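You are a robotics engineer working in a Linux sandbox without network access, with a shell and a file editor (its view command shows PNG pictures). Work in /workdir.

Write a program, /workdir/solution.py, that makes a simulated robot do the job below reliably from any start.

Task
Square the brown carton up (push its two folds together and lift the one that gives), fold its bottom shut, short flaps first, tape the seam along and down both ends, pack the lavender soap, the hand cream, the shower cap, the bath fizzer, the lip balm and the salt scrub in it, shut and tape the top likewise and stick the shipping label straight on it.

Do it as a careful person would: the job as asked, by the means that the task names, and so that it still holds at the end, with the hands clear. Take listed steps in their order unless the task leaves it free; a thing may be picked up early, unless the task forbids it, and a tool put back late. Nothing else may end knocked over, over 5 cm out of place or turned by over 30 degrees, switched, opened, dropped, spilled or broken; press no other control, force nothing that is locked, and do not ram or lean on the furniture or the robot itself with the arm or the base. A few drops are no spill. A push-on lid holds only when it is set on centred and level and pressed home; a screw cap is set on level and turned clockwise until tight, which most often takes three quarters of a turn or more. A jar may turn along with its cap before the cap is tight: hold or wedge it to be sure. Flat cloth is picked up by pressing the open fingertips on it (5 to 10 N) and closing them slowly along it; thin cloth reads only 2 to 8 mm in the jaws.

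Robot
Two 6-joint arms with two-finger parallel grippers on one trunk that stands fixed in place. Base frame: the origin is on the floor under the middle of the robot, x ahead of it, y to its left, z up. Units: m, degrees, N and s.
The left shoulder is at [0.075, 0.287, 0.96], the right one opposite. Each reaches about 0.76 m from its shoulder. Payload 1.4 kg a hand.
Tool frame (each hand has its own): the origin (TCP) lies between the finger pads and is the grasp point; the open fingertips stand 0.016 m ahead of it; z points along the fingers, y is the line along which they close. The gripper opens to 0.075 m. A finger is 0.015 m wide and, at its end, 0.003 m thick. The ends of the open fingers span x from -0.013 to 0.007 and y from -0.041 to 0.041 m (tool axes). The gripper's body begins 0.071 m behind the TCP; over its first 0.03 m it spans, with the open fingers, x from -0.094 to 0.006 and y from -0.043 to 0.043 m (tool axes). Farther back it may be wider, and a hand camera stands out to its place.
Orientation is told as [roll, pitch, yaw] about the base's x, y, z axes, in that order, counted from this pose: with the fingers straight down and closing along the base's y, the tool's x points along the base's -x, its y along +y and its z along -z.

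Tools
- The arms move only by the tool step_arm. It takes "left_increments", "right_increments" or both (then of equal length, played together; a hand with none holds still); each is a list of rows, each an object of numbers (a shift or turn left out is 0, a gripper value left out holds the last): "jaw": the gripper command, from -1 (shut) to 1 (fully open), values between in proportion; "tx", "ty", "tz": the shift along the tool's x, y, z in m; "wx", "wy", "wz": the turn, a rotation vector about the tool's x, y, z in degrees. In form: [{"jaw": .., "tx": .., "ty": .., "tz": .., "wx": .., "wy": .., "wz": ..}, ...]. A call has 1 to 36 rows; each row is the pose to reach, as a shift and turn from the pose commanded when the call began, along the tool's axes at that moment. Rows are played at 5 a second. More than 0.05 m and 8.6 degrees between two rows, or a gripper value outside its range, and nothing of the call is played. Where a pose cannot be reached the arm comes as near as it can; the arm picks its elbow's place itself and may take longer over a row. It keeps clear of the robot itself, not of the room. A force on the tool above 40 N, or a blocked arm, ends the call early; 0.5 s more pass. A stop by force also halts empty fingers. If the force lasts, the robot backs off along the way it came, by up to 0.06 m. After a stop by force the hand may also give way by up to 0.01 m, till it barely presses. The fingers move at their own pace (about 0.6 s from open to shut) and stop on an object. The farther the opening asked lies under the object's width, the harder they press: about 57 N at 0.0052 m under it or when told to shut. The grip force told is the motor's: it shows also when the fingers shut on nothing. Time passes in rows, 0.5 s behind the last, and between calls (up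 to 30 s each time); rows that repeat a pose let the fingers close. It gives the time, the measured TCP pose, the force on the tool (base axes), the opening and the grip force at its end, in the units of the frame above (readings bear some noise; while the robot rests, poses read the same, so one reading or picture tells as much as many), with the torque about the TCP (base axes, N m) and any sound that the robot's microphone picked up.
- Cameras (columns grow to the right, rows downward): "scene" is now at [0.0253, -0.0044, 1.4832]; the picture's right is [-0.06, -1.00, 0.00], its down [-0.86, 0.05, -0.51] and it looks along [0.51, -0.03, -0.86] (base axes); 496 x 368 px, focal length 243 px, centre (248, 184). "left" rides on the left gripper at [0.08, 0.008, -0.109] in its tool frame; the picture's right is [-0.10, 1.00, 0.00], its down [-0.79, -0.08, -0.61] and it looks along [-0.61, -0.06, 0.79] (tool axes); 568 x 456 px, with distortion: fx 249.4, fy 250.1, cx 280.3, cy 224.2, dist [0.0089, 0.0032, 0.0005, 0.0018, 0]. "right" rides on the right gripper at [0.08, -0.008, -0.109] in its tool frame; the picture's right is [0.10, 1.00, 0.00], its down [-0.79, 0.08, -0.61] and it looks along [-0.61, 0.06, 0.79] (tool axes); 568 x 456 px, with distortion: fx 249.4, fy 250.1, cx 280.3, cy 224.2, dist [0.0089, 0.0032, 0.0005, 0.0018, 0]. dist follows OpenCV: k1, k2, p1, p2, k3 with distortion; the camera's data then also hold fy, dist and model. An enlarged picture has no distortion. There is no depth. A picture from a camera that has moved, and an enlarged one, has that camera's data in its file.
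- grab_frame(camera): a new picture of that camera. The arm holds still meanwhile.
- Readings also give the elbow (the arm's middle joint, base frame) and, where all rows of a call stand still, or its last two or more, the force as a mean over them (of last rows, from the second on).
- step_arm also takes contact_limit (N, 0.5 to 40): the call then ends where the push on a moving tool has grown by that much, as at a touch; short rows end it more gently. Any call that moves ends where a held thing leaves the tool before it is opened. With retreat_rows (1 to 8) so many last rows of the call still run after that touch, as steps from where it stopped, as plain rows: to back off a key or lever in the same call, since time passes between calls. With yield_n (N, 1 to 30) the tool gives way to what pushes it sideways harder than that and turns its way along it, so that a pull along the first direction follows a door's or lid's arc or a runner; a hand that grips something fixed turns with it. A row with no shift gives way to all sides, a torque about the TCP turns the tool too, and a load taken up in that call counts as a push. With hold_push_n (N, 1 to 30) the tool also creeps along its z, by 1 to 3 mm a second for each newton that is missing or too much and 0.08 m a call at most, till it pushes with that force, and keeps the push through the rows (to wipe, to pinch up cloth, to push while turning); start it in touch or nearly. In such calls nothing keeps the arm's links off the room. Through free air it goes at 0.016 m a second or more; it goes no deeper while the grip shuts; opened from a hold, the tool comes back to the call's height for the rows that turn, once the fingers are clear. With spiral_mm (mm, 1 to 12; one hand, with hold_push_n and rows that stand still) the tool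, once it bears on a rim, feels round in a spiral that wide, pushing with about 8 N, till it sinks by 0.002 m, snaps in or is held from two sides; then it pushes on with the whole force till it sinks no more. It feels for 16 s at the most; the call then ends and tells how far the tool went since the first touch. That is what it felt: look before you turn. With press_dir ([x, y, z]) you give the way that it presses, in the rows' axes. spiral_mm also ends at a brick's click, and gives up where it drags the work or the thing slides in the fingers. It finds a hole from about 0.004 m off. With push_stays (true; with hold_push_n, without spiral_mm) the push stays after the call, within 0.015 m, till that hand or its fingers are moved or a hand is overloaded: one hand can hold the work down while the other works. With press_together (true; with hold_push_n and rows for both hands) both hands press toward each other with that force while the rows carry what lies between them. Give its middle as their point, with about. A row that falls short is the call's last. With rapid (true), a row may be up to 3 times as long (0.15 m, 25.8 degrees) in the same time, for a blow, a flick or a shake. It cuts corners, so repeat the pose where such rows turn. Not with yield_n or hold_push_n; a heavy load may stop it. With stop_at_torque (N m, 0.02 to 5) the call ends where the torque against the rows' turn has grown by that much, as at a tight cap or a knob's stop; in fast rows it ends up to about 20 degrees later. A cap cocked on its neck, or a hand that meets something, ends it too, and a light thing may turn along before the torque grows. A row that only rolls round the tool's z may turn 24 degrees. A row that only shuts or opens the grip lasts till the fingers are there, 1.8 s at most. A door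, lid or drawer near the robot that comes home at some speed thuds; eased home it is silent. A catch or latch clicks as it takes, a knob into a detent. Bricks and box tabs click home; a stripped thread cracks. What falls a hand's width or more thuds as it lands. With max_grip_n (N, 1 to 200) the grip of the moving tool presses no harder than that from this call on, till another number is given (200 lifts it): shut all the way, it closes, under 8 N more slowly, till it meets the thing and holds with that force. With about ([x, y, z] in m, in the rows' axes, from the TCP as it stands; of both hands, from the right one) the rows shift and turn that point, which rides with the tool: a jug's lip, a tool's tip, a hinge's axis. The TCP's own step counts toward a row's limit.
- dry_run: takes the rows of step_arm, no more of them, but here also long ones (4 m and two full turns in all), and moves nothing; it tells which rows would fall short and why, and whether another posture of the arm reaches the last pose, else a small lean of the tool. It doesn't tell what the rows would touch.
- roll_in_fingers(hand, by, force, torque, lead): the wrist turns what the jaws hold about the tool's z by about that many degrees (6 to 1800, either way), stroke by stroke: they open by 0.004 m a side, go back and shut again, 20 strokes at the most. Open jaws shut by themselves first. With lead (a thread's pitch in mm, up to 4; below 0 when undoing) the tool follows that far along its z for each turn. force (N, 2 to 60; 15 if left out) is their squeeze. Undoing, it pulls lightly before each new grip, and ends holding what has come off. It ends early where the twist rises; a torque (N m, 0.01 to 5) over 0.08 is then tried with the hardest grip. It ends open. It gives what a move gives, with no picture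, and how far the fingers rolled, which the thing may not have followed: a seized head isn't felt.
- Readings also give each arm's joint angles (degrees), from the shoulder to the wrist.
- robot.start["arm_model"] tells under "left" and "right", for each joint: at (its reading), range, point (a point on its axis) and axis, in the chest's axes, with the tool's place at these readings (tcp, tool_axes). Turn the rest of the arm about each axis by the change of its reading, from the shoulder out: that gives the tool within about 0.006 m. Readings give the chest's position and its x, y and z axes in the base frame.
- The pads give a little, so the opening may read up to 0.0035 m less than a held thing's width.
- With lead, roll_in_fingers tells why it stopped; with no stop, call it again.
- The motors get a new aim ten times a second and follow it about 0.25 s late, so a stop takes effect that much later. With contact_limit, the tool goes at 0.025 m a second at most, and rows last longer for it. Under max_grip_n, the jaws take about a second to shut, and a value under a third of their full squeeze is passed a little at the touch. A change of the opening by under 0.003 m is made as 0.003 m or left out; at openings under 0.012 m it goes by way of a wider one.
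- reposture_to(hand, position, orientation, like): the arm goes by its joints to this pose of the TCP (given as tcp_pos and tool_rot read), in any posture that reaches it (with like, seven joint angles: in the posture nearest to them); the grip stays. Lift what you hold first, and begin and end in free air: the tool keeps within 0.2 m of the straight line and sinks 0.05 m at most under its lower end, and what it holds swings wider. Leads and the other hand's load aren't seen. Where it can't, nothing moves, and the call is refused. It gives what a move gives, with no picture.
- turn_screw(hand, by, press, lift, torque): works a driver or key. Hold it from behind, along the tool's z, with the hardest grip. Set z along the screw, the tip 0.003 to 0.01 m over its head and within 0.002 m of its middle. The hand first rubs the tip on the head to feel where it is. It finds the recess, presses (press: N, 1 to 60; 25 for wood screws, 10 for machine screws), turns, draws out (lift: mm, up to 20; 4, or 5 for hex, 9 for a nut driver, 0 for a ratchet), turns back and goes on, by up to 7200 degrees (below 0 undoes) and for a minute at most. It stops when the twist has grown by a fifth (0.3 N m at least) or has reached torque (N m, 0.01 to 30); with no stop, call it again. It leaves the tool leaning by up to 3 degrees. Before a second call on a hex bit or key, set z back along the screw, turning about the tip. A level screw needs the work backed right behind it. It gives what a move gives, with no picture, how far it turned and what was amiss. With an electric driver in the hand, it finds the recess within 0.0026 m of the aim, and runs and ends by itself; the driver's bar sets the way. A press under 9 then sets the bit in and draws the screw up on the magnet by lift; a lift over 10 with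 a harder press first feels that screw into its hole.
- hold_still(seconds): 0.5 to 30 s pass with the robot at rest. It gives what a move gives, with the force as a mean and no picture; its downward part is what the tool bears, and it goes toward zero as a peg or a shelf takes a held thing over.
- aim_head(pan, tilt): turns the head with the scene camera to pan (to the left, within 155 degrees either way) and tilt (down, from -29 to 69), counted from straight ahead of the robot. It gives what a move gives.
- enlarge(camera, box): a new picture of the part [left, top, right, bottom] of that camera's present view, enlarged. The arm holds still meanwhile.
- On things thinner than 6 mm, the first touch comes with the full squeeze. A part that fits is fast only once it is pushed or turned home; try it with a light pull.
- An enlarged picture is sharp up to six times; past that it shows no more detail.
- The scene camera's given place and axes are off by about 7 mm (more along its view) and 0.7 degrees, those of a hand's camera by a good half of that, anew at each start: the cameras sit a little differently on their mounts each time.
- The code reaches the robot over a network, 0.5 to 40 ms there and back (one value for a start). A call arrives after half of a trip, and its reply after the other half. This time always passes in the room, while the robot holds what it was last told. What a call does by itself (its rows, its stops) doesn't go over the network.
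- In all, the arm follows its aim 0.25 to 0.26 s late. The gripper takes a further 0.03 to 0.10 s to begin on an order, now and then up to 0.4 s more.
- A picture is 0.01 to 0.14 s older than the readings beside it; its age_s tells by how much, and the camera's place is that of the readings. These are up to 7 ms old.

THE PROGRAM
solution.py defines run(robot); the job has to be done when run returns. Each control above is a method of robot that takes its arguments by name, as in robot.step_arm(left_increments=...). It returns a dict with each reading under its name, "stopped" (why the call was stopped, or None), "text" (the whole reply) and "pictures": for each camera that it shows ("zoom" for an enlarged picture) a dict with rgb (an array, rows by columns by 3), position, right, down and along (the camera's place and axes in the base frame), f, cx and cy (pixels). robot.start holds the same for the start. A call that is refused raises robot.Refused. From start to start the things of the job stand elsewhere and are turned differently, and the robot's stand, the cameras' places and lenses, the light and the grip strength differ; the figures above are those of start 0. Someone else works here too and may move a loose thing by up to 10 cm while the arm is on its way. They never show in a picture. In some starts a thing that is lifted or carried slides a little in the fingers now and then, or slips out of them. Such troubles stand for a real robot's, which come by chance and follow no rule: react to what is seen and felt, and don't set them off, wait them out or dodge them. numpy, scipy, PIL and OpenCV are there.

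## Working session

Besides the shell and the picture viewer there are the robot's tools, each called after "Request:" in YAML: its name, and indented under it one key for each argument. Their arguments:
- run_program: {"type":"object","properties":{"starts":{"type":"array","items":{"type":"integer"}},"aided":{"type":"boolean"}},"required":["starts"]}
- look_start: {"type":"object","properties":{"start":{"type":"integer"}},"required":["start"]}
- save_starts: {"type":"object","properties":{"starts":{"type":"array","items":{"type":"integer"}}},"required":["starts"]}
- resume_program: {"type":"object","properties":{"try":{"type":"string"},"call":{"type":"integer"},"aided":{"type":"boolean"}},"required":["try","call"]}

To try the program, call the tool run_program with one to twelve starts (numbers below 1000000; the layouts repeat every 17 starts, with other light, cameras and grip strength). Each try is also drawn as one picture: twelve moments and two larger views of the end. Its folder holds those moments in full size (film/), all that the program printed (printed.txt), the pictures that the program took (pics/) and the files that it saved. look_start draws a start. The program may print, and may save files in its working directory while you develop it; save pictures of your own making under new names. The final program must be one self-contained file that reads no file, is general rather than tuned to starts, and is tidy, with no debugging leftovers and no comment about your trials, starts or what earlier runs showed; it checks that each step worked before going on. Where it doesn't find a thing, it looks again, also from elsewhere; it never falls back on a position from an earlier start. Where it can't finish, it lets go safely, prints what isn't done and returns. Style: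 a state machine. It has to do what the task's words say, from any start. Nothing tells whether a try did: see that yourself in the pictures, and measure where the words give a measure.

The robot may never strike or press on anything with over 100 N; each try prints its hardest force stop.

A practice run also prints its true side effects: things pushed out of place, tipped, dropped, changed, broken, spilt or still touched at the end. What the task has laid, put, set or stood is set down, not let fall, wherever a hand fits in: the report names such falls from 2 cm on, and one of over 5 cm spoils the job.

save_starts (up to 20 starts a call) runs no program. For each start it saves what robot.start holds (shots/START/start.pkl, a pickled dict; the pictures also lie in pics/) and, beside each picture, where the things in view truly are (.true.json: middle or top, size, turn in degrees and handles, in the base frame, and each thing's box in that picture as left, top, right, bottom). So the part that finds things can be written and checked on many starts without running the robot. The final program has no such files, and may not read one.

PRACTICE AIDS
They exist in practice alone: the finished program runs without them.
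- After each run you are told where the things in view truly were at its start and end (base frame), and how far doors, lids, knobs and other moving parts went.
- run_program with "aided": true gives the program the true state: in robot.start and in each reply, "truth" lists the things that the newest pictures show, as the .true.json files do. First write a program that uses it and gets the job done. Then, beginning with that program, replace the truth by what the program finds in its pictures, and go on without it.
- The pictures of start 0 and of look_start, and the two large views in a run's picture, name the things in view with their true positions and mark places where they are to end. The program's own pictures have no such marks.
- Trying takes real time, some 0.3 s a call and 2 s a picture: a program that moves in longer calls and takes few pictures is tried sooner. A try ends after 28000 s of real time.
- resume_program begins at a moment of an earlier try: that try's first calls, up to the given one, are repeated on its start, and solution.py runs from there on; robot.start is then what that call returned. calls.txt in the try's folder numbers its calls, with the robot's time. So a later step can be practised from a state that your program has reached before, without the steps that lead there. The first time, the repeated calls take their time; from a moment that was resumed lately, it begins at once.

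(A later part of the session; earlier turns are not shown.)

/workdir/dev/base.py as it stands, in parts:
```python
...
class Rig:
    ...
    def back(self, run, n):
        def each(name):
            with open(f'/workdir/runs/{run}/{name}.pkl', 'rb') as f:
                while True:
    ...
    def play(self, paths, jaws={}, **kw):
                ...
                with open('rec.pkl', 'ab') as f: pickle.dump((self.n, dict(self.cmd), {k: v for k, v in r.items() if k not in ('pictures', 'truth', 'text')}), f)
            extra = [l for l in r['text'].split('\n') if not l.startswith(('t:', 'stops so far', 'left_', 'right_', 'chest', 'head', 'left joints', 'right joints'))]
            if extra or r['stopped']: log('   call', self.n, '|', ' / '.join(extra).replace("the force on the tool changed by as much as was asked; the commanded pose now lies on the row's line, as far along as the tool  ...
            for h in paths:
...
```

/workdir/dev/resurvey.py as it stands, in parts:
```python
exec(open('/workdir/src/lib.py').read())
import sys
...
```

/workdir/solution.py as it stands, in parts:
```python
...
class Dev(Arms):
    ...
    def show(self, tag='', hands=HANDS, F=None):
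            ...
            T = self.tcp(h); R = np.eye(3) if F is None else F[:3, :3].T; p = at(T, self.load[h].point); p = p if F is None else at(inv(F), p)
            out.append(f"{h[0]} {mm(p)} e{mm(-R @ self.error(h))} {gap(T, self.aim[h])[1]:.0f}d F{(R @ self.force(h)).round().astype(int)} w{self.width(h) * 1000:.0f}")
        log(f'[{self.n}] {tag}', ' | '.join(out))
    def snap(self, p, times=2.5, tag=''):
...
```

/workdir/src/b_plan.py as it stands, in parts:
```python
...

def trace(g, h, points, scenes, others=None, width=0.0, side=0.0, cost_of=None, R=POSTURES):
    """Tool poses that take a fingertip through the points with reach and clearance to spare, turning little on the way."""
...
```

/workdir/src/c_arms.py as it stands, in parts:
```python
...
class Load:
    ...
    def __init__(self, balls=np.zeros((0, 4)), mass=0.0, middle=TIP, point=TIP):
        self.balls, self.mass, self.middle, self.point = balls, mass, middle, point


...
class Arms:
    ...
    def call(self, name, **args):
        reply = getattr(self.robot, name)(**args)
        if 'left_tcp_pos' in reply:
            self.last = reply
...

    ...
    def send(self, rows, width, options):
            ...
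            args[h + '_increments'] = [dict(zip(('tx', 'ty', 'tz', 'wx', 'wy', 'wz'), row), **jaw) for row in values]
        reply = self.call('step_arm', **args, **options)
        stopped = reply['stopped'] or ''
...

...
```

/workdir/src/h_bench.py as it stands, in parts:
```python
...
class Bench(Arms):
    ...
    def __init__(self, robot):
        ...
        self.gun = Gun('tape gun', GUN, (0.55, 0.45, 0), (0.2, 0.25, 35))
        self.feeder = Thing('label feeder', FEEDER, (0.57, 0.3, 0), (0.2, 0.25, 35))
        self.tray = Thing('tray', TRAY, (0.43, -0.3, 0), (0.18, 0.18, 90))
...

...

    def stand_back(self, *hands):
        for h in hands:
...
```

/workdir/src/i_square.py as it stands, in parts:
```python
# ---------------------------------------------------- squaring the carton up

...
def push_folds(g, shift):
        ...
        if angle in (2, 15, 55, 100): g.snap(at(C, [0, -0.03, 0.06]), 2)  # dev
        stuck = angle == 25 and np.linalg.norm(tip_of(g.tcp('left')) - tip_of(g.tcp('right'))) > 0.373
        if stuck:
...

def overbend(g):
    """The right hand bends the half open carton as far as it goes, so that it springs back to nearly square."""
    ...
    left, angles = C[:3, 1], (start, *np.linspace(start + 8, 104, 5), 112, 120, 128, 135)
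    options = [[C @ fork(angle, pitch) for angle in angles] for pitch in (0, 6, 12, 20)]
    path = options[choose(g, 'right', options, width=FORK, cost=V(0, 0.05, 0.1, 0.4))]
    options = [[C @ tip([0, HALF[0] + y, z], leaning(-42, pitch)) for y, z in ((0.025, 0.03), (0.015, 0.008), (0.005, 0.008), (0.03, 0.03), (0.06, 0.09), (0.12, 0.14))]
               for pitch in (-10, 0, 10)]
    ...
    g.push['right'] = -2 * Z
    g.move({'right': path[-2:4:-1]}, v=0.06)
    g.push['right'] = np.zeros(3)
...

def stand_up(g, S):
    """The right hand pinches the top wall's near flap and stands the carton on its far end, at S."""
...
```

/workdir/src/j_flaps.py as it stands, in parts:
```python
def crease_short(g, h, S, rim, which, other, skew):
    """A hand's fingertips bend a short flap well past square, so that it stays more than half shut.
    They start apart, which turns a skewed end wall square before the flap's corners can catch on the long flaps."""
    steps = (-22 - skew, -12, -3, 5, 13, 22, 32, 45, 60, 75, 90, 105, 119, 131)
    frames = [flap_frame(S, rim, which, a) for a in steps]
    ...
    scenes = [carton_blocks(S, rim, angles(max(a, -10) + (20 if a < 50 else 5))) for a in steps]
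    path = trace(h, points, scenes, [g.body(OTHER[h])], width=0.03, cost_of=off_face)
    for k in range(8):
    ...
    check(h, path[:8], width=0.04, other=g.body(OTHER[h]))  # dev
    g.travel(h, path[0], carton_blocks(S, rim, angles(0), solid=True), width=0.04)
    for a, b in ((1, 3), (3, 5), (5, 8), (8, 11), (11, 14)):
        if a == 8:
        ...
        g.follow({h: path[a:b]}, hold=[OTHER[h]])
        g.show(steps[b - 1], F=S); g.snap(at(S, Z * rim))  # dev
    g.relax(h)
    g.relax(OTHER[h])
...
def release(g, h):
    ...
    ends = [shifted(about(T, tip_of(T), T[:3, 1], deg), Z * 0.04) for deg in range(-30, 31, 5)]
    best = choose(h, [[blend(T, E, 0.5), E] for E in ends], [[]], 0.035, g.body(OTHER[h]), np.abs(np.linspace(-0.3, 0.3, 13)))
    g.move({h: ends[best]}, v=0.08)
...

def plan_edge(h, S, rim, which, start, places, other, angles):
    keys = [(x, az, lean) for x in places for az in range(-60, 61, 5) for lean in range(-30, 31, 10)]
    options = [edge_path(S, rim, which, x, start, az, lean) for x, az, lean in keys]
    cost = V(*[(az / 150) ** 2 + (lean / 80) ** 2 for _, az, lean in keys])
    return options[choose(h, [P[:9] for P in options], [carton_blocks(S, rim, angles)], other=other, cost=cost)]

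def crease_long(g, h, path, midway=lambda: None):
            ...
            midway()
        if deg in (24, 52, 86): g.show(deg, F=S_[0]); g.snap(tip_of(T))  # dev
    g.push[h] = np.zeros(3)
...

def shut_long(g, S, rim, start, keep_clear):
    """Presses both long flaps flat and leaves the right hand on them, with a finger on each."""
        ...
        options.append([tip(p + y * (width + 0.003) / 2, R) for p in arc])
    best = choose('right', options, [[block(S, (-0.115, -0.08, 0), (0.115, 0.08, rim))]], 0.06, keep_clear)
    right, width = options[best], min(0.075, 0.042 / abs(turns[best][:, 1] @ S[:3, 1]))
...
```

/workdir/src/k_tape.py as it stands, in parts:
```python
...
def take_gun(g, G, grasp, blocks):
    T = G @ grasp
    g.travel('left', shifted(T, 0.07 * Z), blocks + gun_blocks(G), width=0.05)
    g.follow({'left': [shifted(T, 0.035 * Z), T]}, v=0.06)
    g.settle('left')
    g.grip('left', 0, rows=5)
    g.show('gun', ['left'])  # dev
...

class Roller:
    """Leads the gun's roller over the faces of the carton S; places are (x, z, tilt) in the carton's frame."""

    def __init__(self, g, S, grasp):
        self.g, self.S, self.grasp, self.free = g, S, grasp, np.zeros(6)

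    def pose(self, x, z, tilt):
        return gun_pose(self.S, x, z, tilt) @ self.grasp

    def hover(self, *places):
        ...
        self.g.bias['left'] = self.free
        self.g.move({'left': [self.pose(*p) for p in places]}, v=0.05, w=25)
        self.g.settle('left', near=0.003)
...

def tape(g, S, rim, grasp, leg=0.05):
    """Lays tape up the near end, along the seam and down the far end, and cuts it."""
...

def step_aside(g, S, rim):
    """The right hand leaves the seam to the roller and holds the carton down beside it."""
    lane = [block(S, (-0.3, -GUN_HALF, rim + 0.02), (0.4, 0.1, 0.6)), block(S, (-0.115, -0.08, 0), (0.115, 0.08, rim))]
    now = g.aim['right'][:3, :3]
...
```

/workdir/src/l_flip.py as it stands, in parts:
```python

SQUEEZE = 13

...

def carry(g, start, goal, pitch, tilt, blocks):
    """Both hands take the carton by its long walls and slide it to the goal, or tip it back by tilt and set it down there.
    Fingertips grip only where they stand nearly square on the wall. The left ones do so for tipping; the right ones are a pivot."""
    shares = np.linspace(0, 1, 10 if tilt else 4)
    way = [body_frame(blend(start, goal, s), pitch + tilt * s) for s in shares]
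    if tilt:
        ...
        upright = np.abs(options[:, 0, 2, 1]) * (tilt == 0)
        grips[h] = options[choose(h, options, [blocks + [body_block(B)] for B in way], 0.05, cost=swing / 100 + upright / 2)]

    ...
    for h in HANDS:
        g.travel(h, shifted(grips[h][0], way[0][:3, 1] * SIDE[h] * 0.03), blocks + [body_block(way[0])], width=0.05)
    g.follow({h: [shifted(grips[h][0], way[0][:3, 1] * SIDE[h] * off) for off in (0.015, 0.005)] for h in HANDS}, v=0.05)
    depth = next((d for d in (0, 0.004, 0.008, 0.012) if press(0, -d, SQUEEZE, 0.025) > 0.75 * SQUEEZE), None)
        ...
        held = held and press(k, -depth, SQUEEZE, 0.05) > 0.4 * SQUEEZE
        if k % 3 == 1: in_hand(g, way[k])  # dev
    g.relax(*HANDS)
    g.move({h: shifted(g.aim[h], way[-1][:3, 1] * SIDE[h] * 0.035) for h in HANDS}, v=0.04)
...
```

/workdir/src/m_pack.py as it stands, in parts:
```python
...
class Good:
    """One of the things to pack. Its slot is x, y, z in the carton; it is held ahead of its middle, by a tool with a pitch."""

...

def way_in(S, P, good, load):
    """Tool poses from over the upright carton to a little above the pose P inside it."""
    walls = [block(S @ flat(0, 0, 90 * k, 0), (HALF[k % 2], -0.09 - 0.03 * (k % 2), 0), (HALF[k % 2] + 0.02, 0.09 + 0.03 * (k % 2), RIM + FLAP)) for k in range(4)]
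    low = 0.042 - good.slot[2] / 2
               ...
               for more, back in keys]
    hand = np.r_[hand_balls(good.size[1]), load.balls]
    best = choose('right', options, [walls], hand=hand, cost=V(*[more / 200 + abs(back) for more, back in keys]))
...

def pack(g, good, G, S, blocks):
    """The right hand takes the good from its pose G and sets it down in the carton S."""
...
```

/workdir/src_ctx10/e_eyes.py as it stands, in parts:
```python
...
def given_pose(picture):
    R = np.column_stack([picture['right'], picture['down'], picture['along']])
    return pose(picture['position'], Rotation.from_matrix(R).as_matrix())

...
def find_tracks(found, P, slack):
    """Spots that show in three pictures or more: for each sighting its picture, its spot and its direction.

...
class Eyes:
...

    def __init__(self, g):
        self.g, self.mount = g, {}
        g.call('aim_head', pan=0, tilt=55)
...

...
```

```bash
cd /workdir/src; python3 - <<'E'
def sub(f,a,b,n=1):
    s=open(f).read(); assert a in s,(f,a); open(f,'w').write(s.replace(a,b) if n==0 else s.replace(a,b,n))
sub('i_square.py',"angle == 25 and np.linalg.norm(tip_of(g.tcp('left')) - tip_of(g.tcp('right'))) > 0.373","angle == 40 and np.linalg.norm(tip_of(g.tcp('left')) - tip_of(g.tcp('right'))) > 0.366")
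sub('i_square.py',"""    options = [[C @ fork(angle, pitch) for angle in angles] for pitch in (0, 6, 12, 20)]
    path = options[choose(g, 'right', options, width=FORK, cost=V(0, 0.05, 0.1, 0.4))]
""","""    options = [[C @ fork(angle, pitch) for angle in (*angles, 90, 80, 72)] for pitch in (0, 6, 12, 20)]
    path = options[choose(g, 'right', options, width=FORK, cost=V(0, 0.05, 0.1, 0.4))]
""")
s=open('i_square.py').read(); a=s.index("    g.move({'right': path[-2:4:-1]}"); b=s.index("def stand_up")
s=s[:a]+"""    g.move({'right': path[8:4:-1]}, v=0.06)
    g.push['right'] = np.zeros(3)
    g.move({'right': [shifted(T, 0.004 * k * Z) for k, T in enumerate(path[-3:])] + [shifted(path[-1], 0.05 * Z - 0.06 * left)]}, v=0.07)


"""+s[b:]
open('i_square.py','w').write(s)

f='j_flaps.py'
s=open(f).read(); s='# ------------------------------------------------------- folding the flaps\n\n'+s; open(f,'w').write(s)
sub(f,'def crease_short(g, h, S, rim, which, other, skew):','def crease_short(g, h, which):')
sub(f,'''    steps = (-22 - skew, -12,''','''    S, rim, other = g.carton.squared(RIGHT if which == FAR else LEFT), g.carton.rim, min(g.carton.flaps[(which + 2) % 4], 62)
    steps = (-22 - max(0, 90 - g.carton.angle), -12,''')
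sub(f,"trace(h,","trace(g, h,")
sub(f,"g.travel(h, path[0], carton_blocks(S, rim, angles(0), solid=True), width=0.04)\n","g.travel(h, path[0], width=0.04)\n    g.carton.expect(frame=S, angle=88, flaps={which: 67})\n")
sub(f,"        g.show(steps[b - 1], F=S); g.snap(at(S, Z * rim))  # dev\n","        g.show(steps[b - 1], F=S)  # dev\n        if a in (3, 11): g.snap(at(S, Z * rim))  # dev\n")
sub(f,"best = choose(h, [[blend(T, E, 0.5), E] for E in ends], [[]], 0.035, g.body(OTHER[h]), np.abs(np.linspace(-0.3, 0.3, 13)))","best = choose(g, h, [[blend(T, E, 0.5), E] for E in ends], width=0.035, other=g.body(OTHER[h]), cost=np.abs(np.linspace(-0.3, 0.3, 13)))")
sub(f,"def plan_edge(h, S, rim, which, start, places, other, angles):\n","def plan_edge(g, h, which, places, other, angles):\n    S, rim, start = g.carton.frame, g.carton.rim, np.clip(g.carton.flaps[which], -10, 5)\n")
sub(f,"choose(h, [P[:9]","choose(g, h, [P[:9]")
sub(f,"if deg in (24, 52, 86): g.show(deg, F=S_[0]); g.snap(tip_of(T))  # dev","if deg in (24, 52, 86): g.show(deg, F=g.carton.frame)  # dev\n        if deg in (52, 86): g.snap(tip_of(T))  # dev")
s=open(f).read(); s=s[:s.index('def shut_long')]+'''def crease_first_long(g):
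    """The left fingers hold both short flaps down till the right long flap is over them."""
    S, rim = g.carton.frame, g.carton.rim
    path = plan_edge(g, 'right', RIGHT, (0.05, 0.065, 0.08), arm_at('left', bar(S, rim)), [None] * 4)
    g.travel('right', path[0], width=0)
    g.travel('left', bar(S, rim, 0.05, 10, 0.015), width=0)
    g.follow({'left': [bar(S, rim, 0.03, 8, 0.018), bar(S, rim, 0.01), bar(S, rim, -0.008)]}, v=0.05)
    g.show('bar', F=S); g.snap(at(S, Z * rim))  # dev
    g.carton.expect(flaps={FAR: 80, NEAR: 80, RIGHT: 32})
    out = [bar(S, rim, 0.01, 10), bar(S, rim, 0.04, 15, 0.025), bar(S, rim, 0.08, 25, 0.04), bar(S, rim, 0.12, 35, 0.06)]
    crease_long(g, 'right', path, lambda: g.move({'left': out}, v=0.08))


def crease_second_long(g):
    path = plan_edge(g, 'left', LEFT, (-0.04, 0, 0.04), g.body('right'), [None, None, None, g.carton.flaps[RIGHT]])
    g.travel('left', path[0], width=0)
    g.carton.expect(flaps={LEFT: 42})
    crease_long(g, 'left', path)


def shut_long(g, keep_clear):
    """Presses both long flaps flat and leaves the right hand on them, with a finger on each."""
    S, rim, start = g.carton.frame, g.carton.rim, np.clip(g.carton.flaps, 25, 60)
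    turns = [S[:3, :3] @ spin(2, across) @ spin(1, lean) @ DOWN for across in range(30, 56, 5) for lean in range(-50, -19, 5)]
    widths, arc = [0.042 / abs(R[:, 1] @ S[:3, 1]) for R in turns], face_arc(S, rim, RIGHT, 0.055, start[RIGHT]) + 0.004 * Z
    options = [[tip(p + R[:, 1] * np.sign(R[:, 1] @ S[:3, 1]) * (width + 0.003) / 2, R) for p in arc] for R, width in zip(turns, widths)]
    best = choose(g, 'right', options, [[block(S, (-0.115, -0.08, 0), (0.115, 0.08, rim))]], 0.06, keep_clear)
    scenes = [carton_blocks(S, rim, (None, a + 8, None, start[RIGHT])) for a in np.linspace(start[LEFT], 90, 7)]
    paths = {'right': options[best]}
    paths['left'] = trace(g, 'left', face_arc(S, rim, LEFT, -0.05, start[LEFT]), scenes, [arm_at('right', options[best][-1], widths[best])])
    for h, which, width, force in (('left', LEFT, 0, 9), ('right', RIGHT, widths[best], 15)):
        g.travel(h, paths[h][0], width=width)
        g.settle(h)
        g.move({h: paths[h][1:]}, v=0.05)
        g.push[h] = -force * Z
        g.follow({h: paths[h][-1:] * 2})
        g.carton.x[4 + which] = 90
        g.show('shut', F=S); g.snap(at(S, Z * rim))  # dev
    g.relax('left')
    g.move({'left': shifted(g.aim['left'], 0.05 * Z)}, v=0.06)
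    g.follow({'right': paths['right'][-1:] * 2})
    g.carton.x[4:8] = 90


def pinch(g, h, which):
    """Takes hold of a standing long flap, to keep the carton in place."""
    F = flap_frame(g.carton.squared(which), g.carton.rim, which, 0)
    spots = [at(F, [CARD / 2, x, FLAP - 0.025]) for x in ((-0.02, 0, 0.02) if which == RIGHT else (-0.02, -0.04, -0.06, -0.08))]
    turns = [F[:3, :3] @ spin(0, slope) @ spin(2, flip) @ DOWN for slope in range(-50, 51, 10) for flip in (90, -90)]
    options = [[tip(spot + Z * up, R) for up in (0.04, 0)] for R in turns for spot in spots]
    above, hold = options[choose(g, h, options, width=0.04, other=g.body(OTHER[h]))]
    g.travel(h, above, width=0.04)
    g.confirm(g.carton, slack=0.012)
    g.follow({h: [above, hold]}, v=0.05)
    g.grip(h, 0)
    g.show('pinch', [h])  # dev
    if not 0.0015 < g.width(h) < 0.007:
        raise Trouble('the flap is not between the fingers')
    g.relax(h)
    g.push[h] = -3 * Z


def drag_standing(g, goal):
    """The right hand, which holds a long flap, slides the carton along the table."""
    S = g.carton.frame
    held = inv(S) @ g.aim['right']
    g.push['right'] = np.zeros(3)
    g.follow({'right': [blend(S, goal, s) @ held for s in (0.25, 0.5, 0.75, 1, 1)]}, v=0.05, w=20, most=5)
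    g.relax('right')
    g.push['right'] = -3 * Z
    g.carton.expect(frame=goal)


'''
open(f,'w').write(s)

f='k_tape.py'
s=open(f).read()
s='''# ------------------------------------------------------------------ taping

GUN_BALLS = np.array([(0, 0, z, 0.016) for z in (-0.015, 0.015)] + [(-0.04, 0.025, 0, 0.03), (*ROLL, 0.06)]
                     + [(x, 0.032, 0, 0.02) for x in (-0.21, -0.245, -0.275)])
TO_TAPE, TO_TURN = (pose([x, 0.032, -0.003], spin(2, roll) @ DOWN) for x, roll in ((-0.18, 180), (-0.235, 0)))   # grips on the handle
LEG = 0.045                # how far the tape goes down each end


def gun_load(grasp):
    T = inv(grasp)
    return Load(np.c_[at(T, GUN_BALLS[:, :3]), GUN_BALLS[:, 3]], 0.42, at(T, [-0.11, 0.045, 0]), T[:3, 3])


def gun_place(g):
    """Where the gun can lie for both grips: the wrist does not turn far enough for the taping grip where it is kept."""
    home, hand = np.r_[at(g.gun.frame, ROLL)[:2], -55], hand_balls(0.05)
    tools = [('left', [pose(GUN_HALF * Z - ROLL) @ grasp], hand) for grasp in (TO_TAPE, TO_TURN)]
    body = GUN.points(V(0, 0, 0)[None])[0][0, ::6] - ROLL - TABLE * Z
    body = body[body[:, 0] > -0.06]

    def cost(rows):
        return crowding(g, g.gun, flat(*rows.T), body, tools, 0.04) + (((rows - home) / (0.3, 0.2, 80)) ** 2).sum(1)

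    return flat(*cheapest(cost, home, (0.04, 0.03, 10))[0]) @ pose(GUN_HALF * Z - ROLL)


def take_gun(g, grasp):
    g.travel('left', shifted(g.gun.frame @ grasp, 0.07 * Z), width=0.05)
    g.confirm(g.gun, 'left', 0.02)
    T = g.gun.frame @ grasp
    g.follow({'left': [shifted(T, 0.035 * Z), T]}, v=0.06)
    g.settle('left')
    g.grip('left', 0, rows=5)
    g.show('gun', ['left'], F=g.gun.frame)  # dev
    if not 0.012 < g.width('left') < 0.026:
        raise Trouble('the tape gun is not between the fingers')
    g.take('left', g.gun, gun_load(grasp), T)
    g.move({'left': shifted(T, 0.04 * Z)}, v=0.06)


def move_gun(g, goal):
    take_gun(g, TO_TURN)
    g.gun.x, g.load['left'].home = spot_of(goal), goal @ TO_TURN
    g.put_back('left')


def gun_pose(S, x, z, tilt):
    """The left tool with the gun over the seam and its roller at x, z; with no tilt the gun points straight down."""
    return S @ pose([x, 0, z], spin(1, tilt) @ np.column_stack([-Z, -X, Y])) @ TO_TAPE


def closing_place(g, near):
    """Where the carton is best stood, as it is about to stand, to be folded shut and taped."""
    rim, O = near[1], pose()
    gun = np.r_[hand_balls(0.02), gun_load(TO_TAPE).balls]
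    tools = [('left', [gun_pose(O, x, rim + z, tilt)], gun) for x, z, tilt in ((-0.145, -LEG, 0), (-0.11, 0.02, 0), (0.13, -LEG, 62), (0.16, -LEG, 33))]
    tools += [('left', [bar(O, rim, up)], hand_balls(0)) for up in (0, 0.05)]
    body = Solid((-0.115, -0.08, 0), (0.115, 0.08, 0.075), step=0.025).points

    def cost(rows):
        return crowding(g, g.carton, flat(*rows.T), body, tools) + (((rows - near[0]) / (0.07, 0.1, 14)) ** 2).sum(1)

    return flat(*cheapest(cost, near[0], (0.025, 0.035, 5))[0])


'''+s[s.index('class Roller:'):]
open(f,'w').write(s)
sub(f,'''    def __init__(self, g, S, grasp):
        self.g, self.S, self.grasp, self.free = g, S, grasp, np.zeros(6)

    def pose(self, x, z, tilt):
        return gun_pose(self.S, x, z, tilt) @ self.grasp
''','''    def __init__(self, g):
        self.g, self.S, self.free = g, g.carton.frame, np.zeros(6)
''')
sub(f,"self.pose(*p)","gun_pose(self.S, *p)",0)
sub(f,"F=S_[0]","F=self.g.carton.frame",0)
sub(f,"the carton S;","the carton;")
s=open(f).read()
s=s[:s.index('def tape(')]+'''def tape(g):
    """Lays tape up the near end, along the seam and down the far end, and cuts it."""
    rim, gun = g.carton.rim, Roller(g)
    end, top, low = HALF[0] + CARD + ROLLER, rim + CARD + ROLLER, rim + CARD - LEG - 0.005
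    gun.hover((-end - 0.018, low, 0))
    gun.land((-end, low, 0), (-1, 0), 4)
    g.snap(at(gun.S, Z * rim))  # dev
    gun.roll([(-end, z, 0) for z in ((low + rim) / 2 - 0.008, rim - 0.018)], (-1, 0), 4)
    gun.roll([(-end, rim - 0.006, 0)], (-1, 0), 2.5)
    gun.hover((-end + 0.003, top, 0), (-0.108, top + 0.002, 0))
    gun.land((-0.105, top, 0), (0, 1), 4)
    gun.roll([(x, top, 0) for x in (-0.088, -0.07)], (0, 1), 6)
    gun.roll([(-0.07, top, 0)], (0, 1), 6, 0)
    g.snap(at(gun.S, Z * rim))  # dev
    step_aside(g)
    gun.roll([(x, top, a) for x, a in ((-0.04, 8), (-0.01, 19), (0.02, 30), (0.05, 42), (0.075, 52), (0.098, 62))], (0, 1), 6)
    gun.roll([(0.106, top, 62)], (0, 1), 2.5)
    gun.hover((end + 0.002, top - 0.003, 62), (end + 0.004, rim - 0.016, 62))
    gun.land((end, rim - 0.016, 62), (1, 0), 3)
    low = rim + CARD - LEG
    gun.roll([(end, z, 62) for z in (rim - 0.03, low, low)], (1, 0), 4)
    g.snap(at(gun.S, Z * rim))  # dev
    for out, tilt in ((0.002, 50), (0.005, 40), (0.008, 33), (0.012, 26)):
        gun.roll([(end + out, low, tilt)], (1, 0), 4)
        if 'snap' in g.last['text']:
            break
    gun.hover((end + 0.035, low, tilt), (end + 0.04, rim + 0.05, 35))
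    g.relax('right')
    g.move({'right': shifted(g.aim['right'], 0.04 * Z)}, v=0.08)


'''+s[s.index('def step_aside'):]
open(f,'w').write(s)
sub(f,'def step_aside(g, S, rim):','def step_aside(g):')
sub(f,"    lane = [block(S,","    S, rim = g.carton.frame, g.carton.rim\n    lane = [block(S,")
sub(f,"choose('right'","choose(g, 'right'")

f='l_flip.py'
sub(f,"SQUEEZE = 13","# -------------------------------------------------- turning the carton over\n\nSQUEEZE = 13")
sub(f,"def carry(g, start, goal, pitch, tilt, blocks):","def carry(g, goal, tilt):")
sub(f,"    shares = np.linspace(0, 1, 10 if tilt else 4)\n","    start, pitch, shares = g.carton.frame, 90 * (g.carton.way - STANDING), np.linspace(0, 1, 10 if tilt else 4)\n")
sub(f,"choose(h, options, [blocks + [body_block(B)] for B in way]","choose(g, h, options, [[body_block(B)] for B in way]")
sub(f,", blocks + [body_block(way[0])], width=0.05)\n",", width=0.05)\n    g.confirm(g.carton)\n    g.carton.expect(g.carton.way + (tilt > 0), goal)\n")
sub(f,"        if k % 3 == 1: in_hand(g, way[k])  # dev\n","        if k in (1, 6): g.snap(way[k][:3, 3], 2)  # dev\n")
sub(f,'def carry(','''def turning_place(g):
    """Where the carton is best turned over and then packed."""
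    near, O = V(0.41, 0, 14), pose()
    body = Solid((-0.13, -0.08, 0), (0.115, 0.08, 0.075), step=0.025).points
    tools = [(h, [clasp(body_frame(O, 180), h, roll, lean) for roll in range(0, 360, 60) for lean in (-12, 12) + (35,) * (h == 'right')], hand_balls(0.05)) for h in HANDS]

    def cost(rows):
        return crowding(g, g.carton, flat(*rows.T), body, tools) + (((rows - near) / (0.07, 0.12, 14)) ** 2).sum(1)

    return flat(*cheapest(cost, near, (0.025, 0.035, 5))[0])


def carry(''')
s=open(f).read().rstrip()+'\n\n\n'; open(f,'w').write(s)

f='m_pack.py'
s=open(f).read()
s='# ----------------------------------------------------------------- packing\n\nPAD = V(0, 0, 0.008)\n\n\n'+s[s.index('def way_in'):s.index('def pack')]+'''def pick(g, good):
    """The right hand takes a good; gives the pose that this has in the tool's frame."""
    wide, top = good.size[1], good.size[2] / 2
    keys = [(360 * k / good.ways, lean, good.pitch + more) for k in range(good.ways) for lean in (-16, -8, 0, 8, 16) for more in range(-16, 33, 8)]
    grasps = [pose(spin(2, way) @ V(good.ahead, 0, top - 0.01), spin(2, way) @ leaning(lean, pitch)) @ pose(-PAD) for way, lean, pitch in keys]
    cost = V(*[(lean / 25) ** 2 + ((pitch - good.pitch) / 35) ** 2 for _, lean, pitch in keys])
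    opening = min(0.075, wide + 0.022)
    best = choose(g, 'right', [[shifted(good.frame @ T, Z * up) for up in (0, 0.06)] for T in grasps], width=opening, cost=cost, but=good)
    log(good.name, keys[best])  # dev
    g.travel('right', shifted(good.frame @ grasps[best], 0.06 * Z), width=opening)
    g.confirm(good, 'right', 0.02)
    T, held = good.frame @ grasps[best], inv(pose([good.ahead, 0, top - 0.01], leaning(0, keys[best][2])) @ pose(-PAD))
    g.follow({'right': shifted(T, 0.028 * Z)}, v=0.08)
    g.follow({'right': T}, v=0.06)
    g.settle('right', near=0.002)
    g.grip('right', 0, rows=7, max_grip_n=12)
    g.show('grip', ['right'], F=good.frame)  # dev
    if abs(g.width('right') - wide) > 0.008:
        raise Trouble(f'the {good.name} is not between the fingers')
    g.take('right', good, Load(np.c_[at(held, good.corners), np.full(8, 0.005)], 0.06), T)
    g.move({'right': shifted(T, 0.06 * Z)}, v=0.08)
    return held


def pack(g, good):
    """The right hand takes a good and sets it down in the carton."""
    held = pick(g, good)
    g.look(g.carton)
    S, R = g.carton.frame, leaning(10 * np.sign(good.slot[1]), good.pitch)
    spot = good.slot + Z * FLOOR - R @ held[:3, 3]
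    spot[2] = good.slot[2] + FLOOR - (at(held, good.corners) @ R.T)[:, 2].min()
    P = S @ pose(spot, R)
    way = way_in(g, P, good)
    g.travel('right', way[0])
    g.confirm(g.carton)
    g.follow({'right': way[:-1]}, v=0.1)
    g.follow({'right': way[-1]}, v=0.06)
    g.settle('right')
    g.show('over', ['right'], F=S)  # dev
    g.move({'right': shifted(P, 0.002 * Z)}, v=0.025, contact_limit=4)
    g.show('down', ['right'], F=S); g.snap(at(S, Z * .1))  # dev
    g.load['right'] = EMPTY
    g.goods.remove(good)
    g.grip('right', good.size[1] + 0.007, max_grip_n=200)
    g.move({'right': [shifted(g.aim['right'], 0.025 * Z)] + way[:0:-1]}, v=0.08)
    g.move({'right': way[0]})


'''
open(f,'w').write(s)
sub(f,"def way_in(S, P, good, load):","def way_in(g, P, good):")
sub(f,"    walls = [","    S = g.carton.frame\n    walls = [")
sub(f,"load.balls]","g.load['right'].balls]")
sub(f,"choose('right'","choose(g, 'right'")

f='c_arms.py'
sub(f,"        self.balls, self.mass, self.middle, self.point = balls, mass, middle, point\n","        self.balls, self.mass, self.middle, self.point, self.thing, self.home = balls, mass, middle, point, None, None\n")
sub('h_bench.py','''    def stand_back(self''','''    def take(self, h, thing, load, home):
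        """Notes that a hand holds a thing, and from which pose of the tool."""
        self.things.remove(thing)
        self.load[h], load.thing, load.home = load, thing, home

    def put_back(self, h):
        """Sets down what a hand holds."""
        T, thing = self.load[h].home, self.load[h].thing
        self.travel(h, shifted(T, 0.04 * Z))
        self.follow({h: [shifted(T, 0.02 * Z), shifted(T, 0.008 * Z)]}, v=0.05)
        self.load[h], self.bias[h] = EMPTY, np.zeros(6)
        self.move({h: T}, v=0.03, rest=1)
        self.things.append(thing)
        self.grip(h, self.width(h) + 0.025, max_grip_n=200)
        self.move({h: shifted(T, 0.07 * Z)}, v=0.08)

    def stand_back(self''')
E
cat > n_label.py <<'E'
# --------------------------------------------------------------- labelling

LABEL = V(0.057, 0.038)    # half its length and width; its frame has x from the free end to the end on the feeder
BITE = 0.016               # how much of it the fingers hold


def label_tool(x, z, pitch=36):
    """The left tool with one finger over and one under a label, its tips at x, z."""
    return tip([x, 0, z], axes([cos(pitch), 0, -sin(pitch)], y=Z))


def peel_label(g):
    """Pinches the label's free end and draws it off the feeder."""
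    def path(pitch):
        F, T = g.feeder.frame @ pose(0.076 * Z), label_tool(BITE - LABEL[0], -0.002, pitch)
        return [F @ shifted(T, V(x, 0, z)) for x, z in ((-0.05, 0), (0, 0), (-0.005, 0.012), (-0.02, 0.03), (-0.05, 0.06), (-0.08, 0.1))]

    pitches = V(36, 30, 42)
    pitch = pitches[choose(g, 'left', [path(p) for p in pitches], width=0.026, cost=V(0, 0.1, 0.1), but=g.feeder)]
    g.travel('left', path(pitch)[0], width=0.026)
    g.confirm(g.feeder, 'left', 0.015)
    way = path(pitch)
    g.settle('left')
    g.follow({'left': [blend(way[0], way[1], 0.6), way[1]]}, v=0.05)
    g.grip('left', 0, rows=5)
    g.show('label', ['left'], F=g.feeder.frame); g.snap(tip_of(way[1]), 4)  # dev
    g.move({'left': way[2:]}, v=0.05)
    g.snap(tip_of(way[-1]), 3)  # dev


def lay_label(g):
    """Sets the label's far end on the carton beside the seam, lays the rest down from there, and draws the fingers off."""
    P, free = g.carton.frame @ pose([0, 0.034, RIM + CARD]), 2 * LABEL[0] - BITE + 0.002
    way = [P @ label_tool(LABEL[0] - np.sqrt(free ** 2 - z * z), z) for z in (0.068, 0.05, 0.03, 0.015, 0.009)]
    g.travel('left', shifted(way[0], 0.04 * Z))
    g.follow({'left': [shifted(way[0], 0.02 * Z), way[0]]}, v=0.05)
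    g.settle('left')
    g.snap(P[:3, 3], 3)  # dev
    g.follow({'left': way[1:]}, v=0.04)
    g.show('laid', ['left'], F=P); g.snap(P[:3, 3], 3)  # dev
    g.grip('left', 0.008)
    g.move({'left': [P @ label_tool(-0.07, 0.011), P @ label_tool(-0.095, 0.05)]}, v=0.04)
    g.snap(P[:3, 3], 3)  # dev


def rub_label(g):
    """Two fingertips of the left hand wipe the label down, from its far end."""
    P = g.carton.frame @ pose([0, 0.034, RIM + CARD])
    for width in (0.016, 0.05):
        options = [[P @ tip([x, 0, 0], spin(2, way) @ leaning(0, pitch)) for x in (0.045, 0.015, -0.015, -0.05)] for way in (0, -20, -40) for pitch in (20, 30, 40)]
        path = options[choose(g, 'left', options, width=width, cost=np.repeat([0, 0.1, 0.3], 3))]
        g.travel('left', shifted(path[0], 0.025 * Z), width=width)
        g.follow({'left': shifted(path[0], 0.006 * Z)}, v=0.05)
        g.push['left'] = -6 * Z
        g.follow({'left': path[:1] + path}, v=0.04, most=4)
        g.show('rubbed', ['left'], F=P)  # dev
        g.relax('left')
        g.move({'left': shifted(g.aim['left'], 0.03 * Z)}, v=0.08)


E
cat > o_job.py <<'E'
# ----------------------------------------------------------------- the job

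class Job:
    """A state machine. Each state does one step and checks it; the next one follows from what is seen and what has been done."""

    STEPS = {'calibrate': 'measuring the cameras and arms', 'survey': 'finding the things', 'lay_out': 'making room round the carton',
             'square': 'squaring the carton up', 'overbend': 'bending its walls square', 'stand': 'standing it on end',
             'ready_gun': 'laying the tape gun ready', 'far_flap': 'folding the first short flap', 'near_flap': 'folding the second short flap',
             'right_flap': 'folding the first long flap', 'left_flap': 'folding the second long flap', 'tape': 'taping the seam',
             'turn_over': 'turning the carton over', 'pack': 'packing', 'label': 'sticking the label on', 'tidy': 'putting the tape gun back'}
    TRIES = 4

    def __init__(self, g):
        self.g, self.done, self.failures = g, set(), dict.fromkeys(self.STEPS, 0)
        self.gun_home, self.slides = None, 0

    def state(self):
        g, carton, done = self.g, self.g.carton, self.done
        top = carton.way == UPRIGHT
        wanted = {'calibrate': 'calibrate' not in done, 'survey': 'survey' not in done}
        if carton.way == LYING:
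            wanted |= {'lay_out': 'lay_out' not in done, 'square': carton.angle < 25, 'overbend': carton.angle < 68, 'stand': True}
        wanted |= {'ready_gun': self.gun_home is None, 'turn_over': ('tape', False) in done and not top, 'pack': top and g.goods}
        if ('tape', top) not in done:
            wanted |= {name: (name, top) not in done for name in ('far_flap', 'near_flap', 'right_flap', 'left_flap', 'tape')}
        wanted |= {'label': 'label' not in done, 'tidy': 'tidy' not in done}
        return next((name for name, needed in wanted.items() if needed), None)

    def run(self):
        while state := self.state():
            self.g.enter(self, state)  # dev
            try:
                getattr(self, state)()
            except (Trouble, self.g.robot.Refused) as trouble:
                print(f'Trouble with {self.STEPS[state]}: {trouble}')
                log('TROUBLE', state, trouble); self.g.show()  # dev
                self.failures[state] += 1
                if self.g.strict: return  # dev
                self.recover()
                if self.failures[state] >= self.TRIES:
                    print(f'Not done: {self.STEPS[state]}, and all that comes after it.')
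                    return
        print('The job is done.')

    def recover(self):
        """Lets go, takes the hands out of the way and looks at everything anew."""

    def see_carton(self):
        self.g.stand_back(*HANDS)
        self.g.look(self.g.carton)
        return self.g.carton

    def calibrate(self):
        self.g.eyes.calibrate()
        self.done.add('calibrate')

    def survey(self):
        self.g.survey()
        self.done.add('survey')

    def lay_out(self):
        g = self.g
        goal, cost = squaring_place(g)
        log('   lay out', g.carton.x[:3], best_shift(g), '->', goal, cost)  # dev
        if self.slides == 3 or best_shift(g)[1] < squaring_cost(g, goal[None])[0] + 0.25 * (1 + self.slides):
            self.done.add('lay_out')
            return
        self.slides += 1
        slide_flat(g, flat(*goal[:3]))
        g.look(g.carton)

    def square(self):
        g = self.g
        push_folds(g, best_shift(g)[0])
        g.look(g.carton)
        if g.carton.angle < 25:
            raise Trouble('the carton has not opened')

    def overbend(self):
        overbend(self.g)
        if self.see_carton().angle < 68:
            raise Trouble('the carton has sprung back too far')

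    def stand(self):
        stand_up(self.g, closing_place(self.g, (V(0.39, 0.02, 32), WALL + FLAP)))
        if self.see_carton().way != STANDING:
            raise Trouble('the carton does not stand')

    def ready_gun(self):
        g = self.g
        home = g.gun.frame
        move_gun(g, gun_place(g))
        self.gun_home = home

    def folded(self, state, which, least):
        carton = self.see_carton()
        if carton.flaps[which] < least:
            raise Trouble('the flap has sprung back')
        self.done.add((state, carton.way == UPRIGHT))

    def far_flap(self):
        g = self.g
        goal = closing_place(g, (V(0.39, 0.02, 32), g.carton.rim))
        pinch(g, 'right', RIGHT)
        if np.any(gap(g.carton.frame, goal) > (0.015, 5)):
            drag_standing(g, goal)
            g.look(g.carton)
        crease_short(g, 'left', FAR)
        release(g, 'right')
        self.folded('far_flap', FAR, 45)

    def near_flap(self):
        g = self.g
        pinch(g, 'left', LEFT)
        crease_short(g, 'right', NEAR)
        release(g, 'left')
        self.folded('near_flap', NEAR, 45)

    def right_flap(self):
        crease_first_long(self.g)
        self.folded('right_flap', RIGHT, 15)

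    def left_flap(self):
        crease_second_long(self.g)
        self.folded('left_flap', LEFT, 15)

    def tape(self):
        g, S, rim = self.g, self.g.carton.frame, self.g.carton.rim
        hand = np.r_[hand_balls(0.02), gun_load(TO_TAPE).balls]
        P, r = balls('left', ik('left', np.array([gun_pose(S, x, rim + z, 0) for x, z in ((-0.145, -LEG), (-0.07, 0.015))]))[0], hand)
        shut_long(g, (np.concatenate(P), np.tile(r, 2)))
        take_gun(g, TO_TAPE)
        g.travel('left', gun_pose(S, -0.16, rim - 0.02, 0))
        g.confirm(g.carton, slack=0.015)
        tape(g)
        g.stand_back('right')
        g.put_back('left')
        carton = self.see_carton()
        if min(carton.flaps[[LEFT, RIGHT]]) < 75:
            raise Trouble('the tape does not hold the flaps down')
        self.done.add(('tape', carton.way == UPRIGHT))

    def turn_over(self):
        g, way = self.g, self.g.carton.way
        goal = turning_place(g)
        tilt = 90 * (way != STANDING or all(gap(g.carton.frame, goal) < (0.03, 8)))
        carry(g, goal, tilt)
        if self.see_carton().way != way + (tilt > 0):
            raise Trouble('the carton has not tipped over')

    def pack(self):
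        pack(self.g, self.g.goods[0])

    def label(self):
        g = self.g
        peel_label(g)
        g.look(g.carton)
        lay_label(g)
        rub_label(g)
        self.done.add('label')

    def tidy(self):
        g = self.g
        move_gun(g, self.gun_home)
        for h in HANDS:
            g.travel(h, PARK[h])
        self.done.add('tidy')


E
cat > dev_rig.py <<'E'
import pickle, os, time, sys, glob
np.set_printoptions(precision=4, suppress=True, linewidth=170)
def log(*a):
    with open('log.txt', 'a') as f: print(*a, file=f)
def each(run, name):
    with open(f'/workdir/runs/{run}/{name}.pkl', 'rb') as f:
        while True:
            try: yield pickle.load(f)
            except EOFError: return
def cam_pose(pic): return pose(pic['position'], np.column_stack([pic['right'], pic['down'], pic['along']]))
def mm(p): return (np.asarray(p) * 1000).round().astype(int)
def true_carton(T, way):
    T = {t['name'][13:]: t for t in T if t['name'].startswith('brown carton')}
    def now(n, d=0): return T[n]['now'] if n in T else d
    th = now('left wall', now('right wall', 180 - now('back wall', 90))); c = T.get('')
    if way == SIDEWAYS: return None
    order = {STANDING: 'left front right back', UPRIGHT: 'right front left back', LYING: 'left back right front'}[way].split()
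    ends = ('top', 'bottom') if way == UPRIGHT else ('bottom', 'top')
    fl = [now(f'{n} {e} flap', np.nan) for e in ends for n in order]
    if way == LYING: return V(*c['centre'][:2], c['yaw'] + 90, th, *fl) if c else None
    if way == UPRIGHT and 'inside' in T: return V(*T['inside']['top'][:2], wrap(T['inside']['yaw'] - 30, 180) + 30, 90, *fl)
    if not c: return None
    R = turn(Z, c['yaw'] + 180 * (way == STANDING)); return V(*(V(*c['centre'][:2]) + (R @ V(-0.075 * cos(th), -0.075 * sin(th) - 0.00175, 0))[:2]), wrap(c['yaw'] + 180 * (way == STANDING)), th, *fl)
def truths(T):
    out = {}
    if 'red tape gun' in T: t = T['red tape gun']; out['tape gun'] = spot_of(flat(*t['centre'][:2], t['yaw']) @ pose([0.1393, -0.05, 0]))
    if 'shipping label' in T: t = T['shipping label']; out['label feeder'] = V(*t['centre'][:2], t['yaw'] + 90)
    if 'gift tray' in T: t = T['gift tray']; out['tray'] = V(*t['centre'][:2], t['yaw'])
    if 'carton leaflet' in T: t = T['carton leaflet']; out['leaflet'] = spot_of(flat(*t['centre'][:2], t['yaw'] + 90) @ pose([-.0965, 0, 0]))
    for good in GOODS:
        if good[0] in T: t = T[good[0]]; out[good[0]] = V(*t['centre'][:2], t['yaw'])
    return out
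def brief(x): return ' '.join(f'{v:.0f}' for v in (*x[:2] * 1000, *x[2:8]))
class Dev(Bench):
    strict, snaps, stop_at = True, True, ()
    def __init__(self, robot):
        self.n = 0; self.fresh = []; super().__init__(robot)
    def call(self, name, **kw):
        r = super().call(name, **kw); self.n += 1
        if 'truth' in r and r['pictures']: self.fresh = r['truth']
        if name == 'step_arm':
            extra = [l for l in r['text'].split('\n') if not l.startswith(('t:', 'stops so far', 'left_', 'right_', 'chest', 'head', 'left joints', 'right joints'))]
            if extra: log('   call', self.n, '|', ' / '.join(extra).replace("the force on the tool changed by as much as was asked; the commanded pose now lies on the row's line, as far along as the tool got", 'CONTACT')[:300])
        return r
    def everything(self): return [self.carton, self.gun, self.feeder, self.tray, self.leaflet]
    def enter(self, job, state):
        log(f'== {state} call {self.n} t {self.last.get("t", 0):.0f} cpu {time.process_time():.0f}')
        d = {k: getattr(self, k) for k in ('bias', 'push', 'drag', 'sent', 'aim', 'n', 'edge')}
        d.update(state=state, SHIFT=SHIFT, ZERO=ZERO, mount=self.eyes.mount, whole={k: v for k, v in self.eyes.whole.__dict__.items() if k not in ('nearest', 'tints')}, way=self.carton.way,
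                 x={t.name: t.x for t in self.everything() + self.goods}, things=[t.name for t in self.things], job={k: v for k, v in job.__dict__.items() if k != 'g'})
        with open('states.pkl', 'ab') as f: pickle.dump(d, f)
        if state in self.stop_at: raise SystemExit
    def restore(self, job, d):
        self.__dict__.update({k: d[k] for k in ('bias', 'push', 'drag', 'sent', 'aim', 'n', 'edge')}); SHIFT.update(d['SHIFT']); ZERO.update(d['ZERO'])
        self.eyes.mount = d['mount']; self.eyes.whole = View.__new__(View); self.eyes.whole.__dict__.update(d['whole']); self.carton.shape = CARTON[d['way']]
        self.goods = [t for t in self.goods if t.name in d['x']]
        for t in self.everything() + self.goods: t.x = d['x'][t.name]
        self.things = [t for t in self.everything() + self.goods if t.name in d['things']]; job.__dict__.update(d['job'])
    def report(self, thing, fits, views):
        ev, mean, count, shape, x = max(fits, key=lambda f: f[0])
        true = true_carton(self.fresh, CARTON.index(shape)) if thing is self.carton else truths({t['name']: t for t in self.fresh}).get(thing.name)
        log(f'      [{self.n}] see {thing.name}: {brief(x)} r{mean:.2f} n{count}', *[f'({f[0]:.0f})' for f in fits if len(fits) > 1], '' if true is None else '| true ' + brief(true))
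        with open('fits.pkl', 'ab') as f: pickle.dump((self.n, thing.name, CARTON.index(shape) if thing is self.carton else None, thing.x, x, true, [(v.T, v.f, v.c, v.arms, cv2.imencode('.png', v.rgb)[1]) for v in views]), f)
    def show(self, tag='', hands=HANDS, F=None):
        out = []
        for h in hands:
            T = self.tcp(h); R = np.eye(3) if F is None else F[:3, :3].T; p = at(T, self.load[h].point); p = p if F is None else at(inv(F), p)
            out.append(f"{h[0]} {mm(p)} e{mm(-R @ self.error(h))} {gap(T, self.aim[h])[1]:.0f}d F{(R @ self.force(h)).round().astype(int)} w{self.width(h) * 1000:.0f}")
        log(f'[{self.n}] {tag}', ' | '.join(out))
    def snap(self, p, times=2.5):
        if not self.snaps: return
        u, v = self.eyes.whole.pixel(p); H, W = self.eyes.whole.rgb.shape[:2]; a, b = W / times / 2, H / times / 2
        u = np.clip(u, a, W - a); v = np.clip(v, b, H - b)
        self.call('enlarge', camera='scene', box=[int(u - a), int(v - b), int(u + a), int(v + b)])
        true = true_carton(self.fresh, self.carton.way); log(f'      [{self.n}] snap', '' if true is None else brief(true))
def check(h, Ts, blocks=(), width=0.0, other=None, tag=''):
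    Q, room = ik(h, np.array(Ts))
    log('   check', tag, h, 'room', room.round(), 'apart', mm(clearance(*balls(h, Q, hand_balls(width)), [], other)) if other is not None else '')
def resumed(robot):
    """The saved state that fits robot.start, if this is a resumed try."""
    if robot.start['t'] < 1: return None
    for f in sorted(glob.glob('/workdir/runs/*/states.pkl'))[::-1]:
        for d in each(f.split('/')[-2], 'states'):
            if 'stamp' in d and np.allclose(d['stamp'], stamp(robot.start), atol=2e-4): return d
    raise RuntimeError('no state')
def stamp(r): return np.r_[r['left_tcp_pos'], r['right_tcp_pos']]
def run(robot):
    d = resumed(robot)
    if d: Eyes.__init__ = lambda self, g: setattr(self, 'g', g)
    g = Dev(robot); job = Job(g)
    if d: g.restore(job, d)
    try: trial(g, job)
    except SystemExit: pass
E
sed -i "s/d.update(state=state,/d.update(stamp=stamp(self.last), state=state,/" dev_rig.py
cat > fake.py <<'E'
exec(open('/workdir/src/lib.py').read())
LAY = pickle.load(open('/workdir/dev/lay2.pkl', 'rb'))
class FakeRobot:
    class Refused(Exception): pass
    start = {'t': 0}
class Fake(Dev):
    snaps = False
    def __init__(self, k, verbose=False):
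        self.w = dict.fromkeys(HANDS, .075); self.P = dict(PARK); self.notes = []; self.state = ''; self.k = k; self.t = 0
        Eyes.__init__ = lambda s, g: None; Dev.__init__(self, FakeRobot); self.sent = dict(PARK); self.aim = dict(PARK)
        L = LAY[k]; self.carton.x[:3] = L['carton'][:3]
        for t, n in ((self.gun, 'gun'), (self.feeder, 'feeder'), (self.tray, 'tray'), (self.leaflet, 'leaflet')): t.x = V(*L[n][:3])
        G = pickle.load(open('/workdir/dev/goods.pkl', 'rb'))[k]
        for t in self.goods: t.x = V(*G[t.name])
        self.things = self.everything() + self.goods; self.edge = V(np.clip(L['leaflet'][0] - .58, .19, .27), at(self.gun.frame, ROLL)[1] + .075)
    def read(self, h): return self.P[h]
    def tcp(self, h): return self.P[h]
    def joints(self, h): return ik(h, self.P[h])[0]
    def command(self, h, T): return T
    def learn(self, *a): pass
    def width(self, h): return self.w[h]
    def force(self, h): return self.push[h]
    def look(self, thing, hand=None): thing.before = []
    def enter(self, job, state):
        self.flush(); self.state = state + ('^' if self.carton.way == UPRIGHT else ''); self.worst = {}; log('==', self.state, brief(self.carton.x))
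        if state in self.stop_at: raise SystemExit
    def flush(self):
        if self.state:
            bad = [f'{k} {v[0]:.0f}@{v[1]}' for k, v in self.worst.items() if v[0] < {'room': 3, 'clear': 4, 'apart': 15}[k.split()[1]]]
            if bad: self.notes.append(f'{self.state}: ' + ', '.join(bad))
    def show(self, *a, **k): pass
    def touch(self, h, way, force=3): self.P[h] = self.aim[h] = self.sent[h] = shifted(self.aim[h], Z * (TABLE - tip_of(self.aim[h])[2]))
    def send(self, rows, width, options):
        f = sys._getframe(1)
        while f.f_code.co_name in ('move', '<genexpr>', 'follow', 'swing', 'grip', 'settle', 'roll', 'hover', 'press'): f = f.f_back
        where = f'{f.f_code.co_name}:{f.f_back.f_code.co_name}' if f.f_code.co_name == 'travel' else f.f_code.co_name
        for h in width:
            self.w[h] = width[h] or {'pinch': .0035, 'stand_up': .0035, 'take_gun': .018, 'pick': self.goods and self.goods[0].size[1]}.get(where, 0)
        self.t += .5 + .2 * len(next(iter(rows.values())))
        for h, R in rows.items(): self.P[h] = self.sent[h] = self.aim[h] = R[-1][0]
        for h, R in rows.items():
            Q, room = ik(h, np.array([T for T, _ in R])); b = balls(h, Q, np.r_[hand_balls(self.w[h]), self.load[h].balls])
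            but = [self.carton] + {'take_gun': [self.gun], 'put_back': [self.gun], 'pick': self.goods[:1] + [self.tray], 'peel_label': [self.feeder]}.get(where, [])
            vals = [('room', room.min(), ''), ('apart', 1000 * clearance(*b, [], self.body(OTHER[h])).min() if len(rows) == 1 else 1000 * clearance(b[0][-1:], b[1], [], self.body(OTHER[h])).min(), '')]
            vals += [('clear', 1000 * clearance(*b, t.blocks()).min(), '/' + t.name) for t in self.things if t not in but] + [('clear', 1000 * clearance(*b, FIXED[:3]).min(), '/robot')]
            for n, v, tag in vals: self.worst[h[0] + ' ' + n] = min(self.worst.get(h[0] + ' ' + n, (99, '')), (v, where + tag))
        self.last = {'text': 'snap'}; return False
def dry(k, verbose=False, stop=()):
    global log
    log = print if verbose else lambda *a: LOG.append(' '.join(map(str, a))); LOG.clear()
    g = Fake(k); g.stop_at = stop; job = Job(g); job.done |= {'calibrate', 'survey'}; t0 = time.time()
    try: job.run()
    except SystemExit: pass
    g.flush(); places = [l for l in LOG if l.startswith(('== square', '== overbend', '== near_flap', '== pack', 'TROUBLE'))]
    print(f'--- {k} robot {g.t:.0f}s cpu {time.time() - t0:.0f}s', *dict.fromkeys(' '.join(l.split()[1:5]) if l[0] == '=' else l for l in places), sep=' | ')
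    for n in dict.fromkeys(g.notes): print('   ', n)
    return g
LOG = []
if __name__ == '__main__':
    for k in sys.argv[1].split(','): dry(int(k), 'v' in sys.argv[2:], sys.argv[2:])
E
python3 - <<'E'
s=open('/workdir/src/lib.py').read()
a=s.index('def truths(T)'); b=s.index('def survey2'); s=s[:a]+s[b:]
a=s.index('def true_carton'); b=s.index('def old_views'); s=s[:a]+s[b:]
open('/workdir/src/lib.py','w').write(s)
E
ls /workdir/shots/3 /workdir/shots/3/pics; python3 - <<'E'
import json,glob,pickle
names=['lavender soap','hand cream','shower cap','bath fizzer','lip balm','salt scrub']; G={}
for k in range(17):
    G[k]={}
    for f in glob.glob(f'/workdir/shots/{k}/pics/*.true.json'):
        d=json.load(open(f)); d=d if isinstance(d,list) else d.get('things',d)
        for t in d:
            if t['name'] in names: G[k][t['name']]=(*t['centre'][:2],t.get('yaw',0))
    print(k,[n for n in names if n not in G[k]],end='; ')
pickle.dump(G,open('/workdir/dev/goods.pkl','wb'))
E
```

```text
/workdir/shots/3:
pics
start.pkl

/workdir/shots/3/pics:
000_left.json
000_left.png
000_left.true.json
000_right.json
000_right.png
000_right.true.json
000_scene.json
000_scene.png
000_scene.true.json
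0 []; 1 []; 2 []; 3 []; 4 []; 5 []; 6 []; 7 []; 8 []; 9 []; 10 []; 11 []; 12 []; 13 []; 14 []; 15 []; 16 []; 
```

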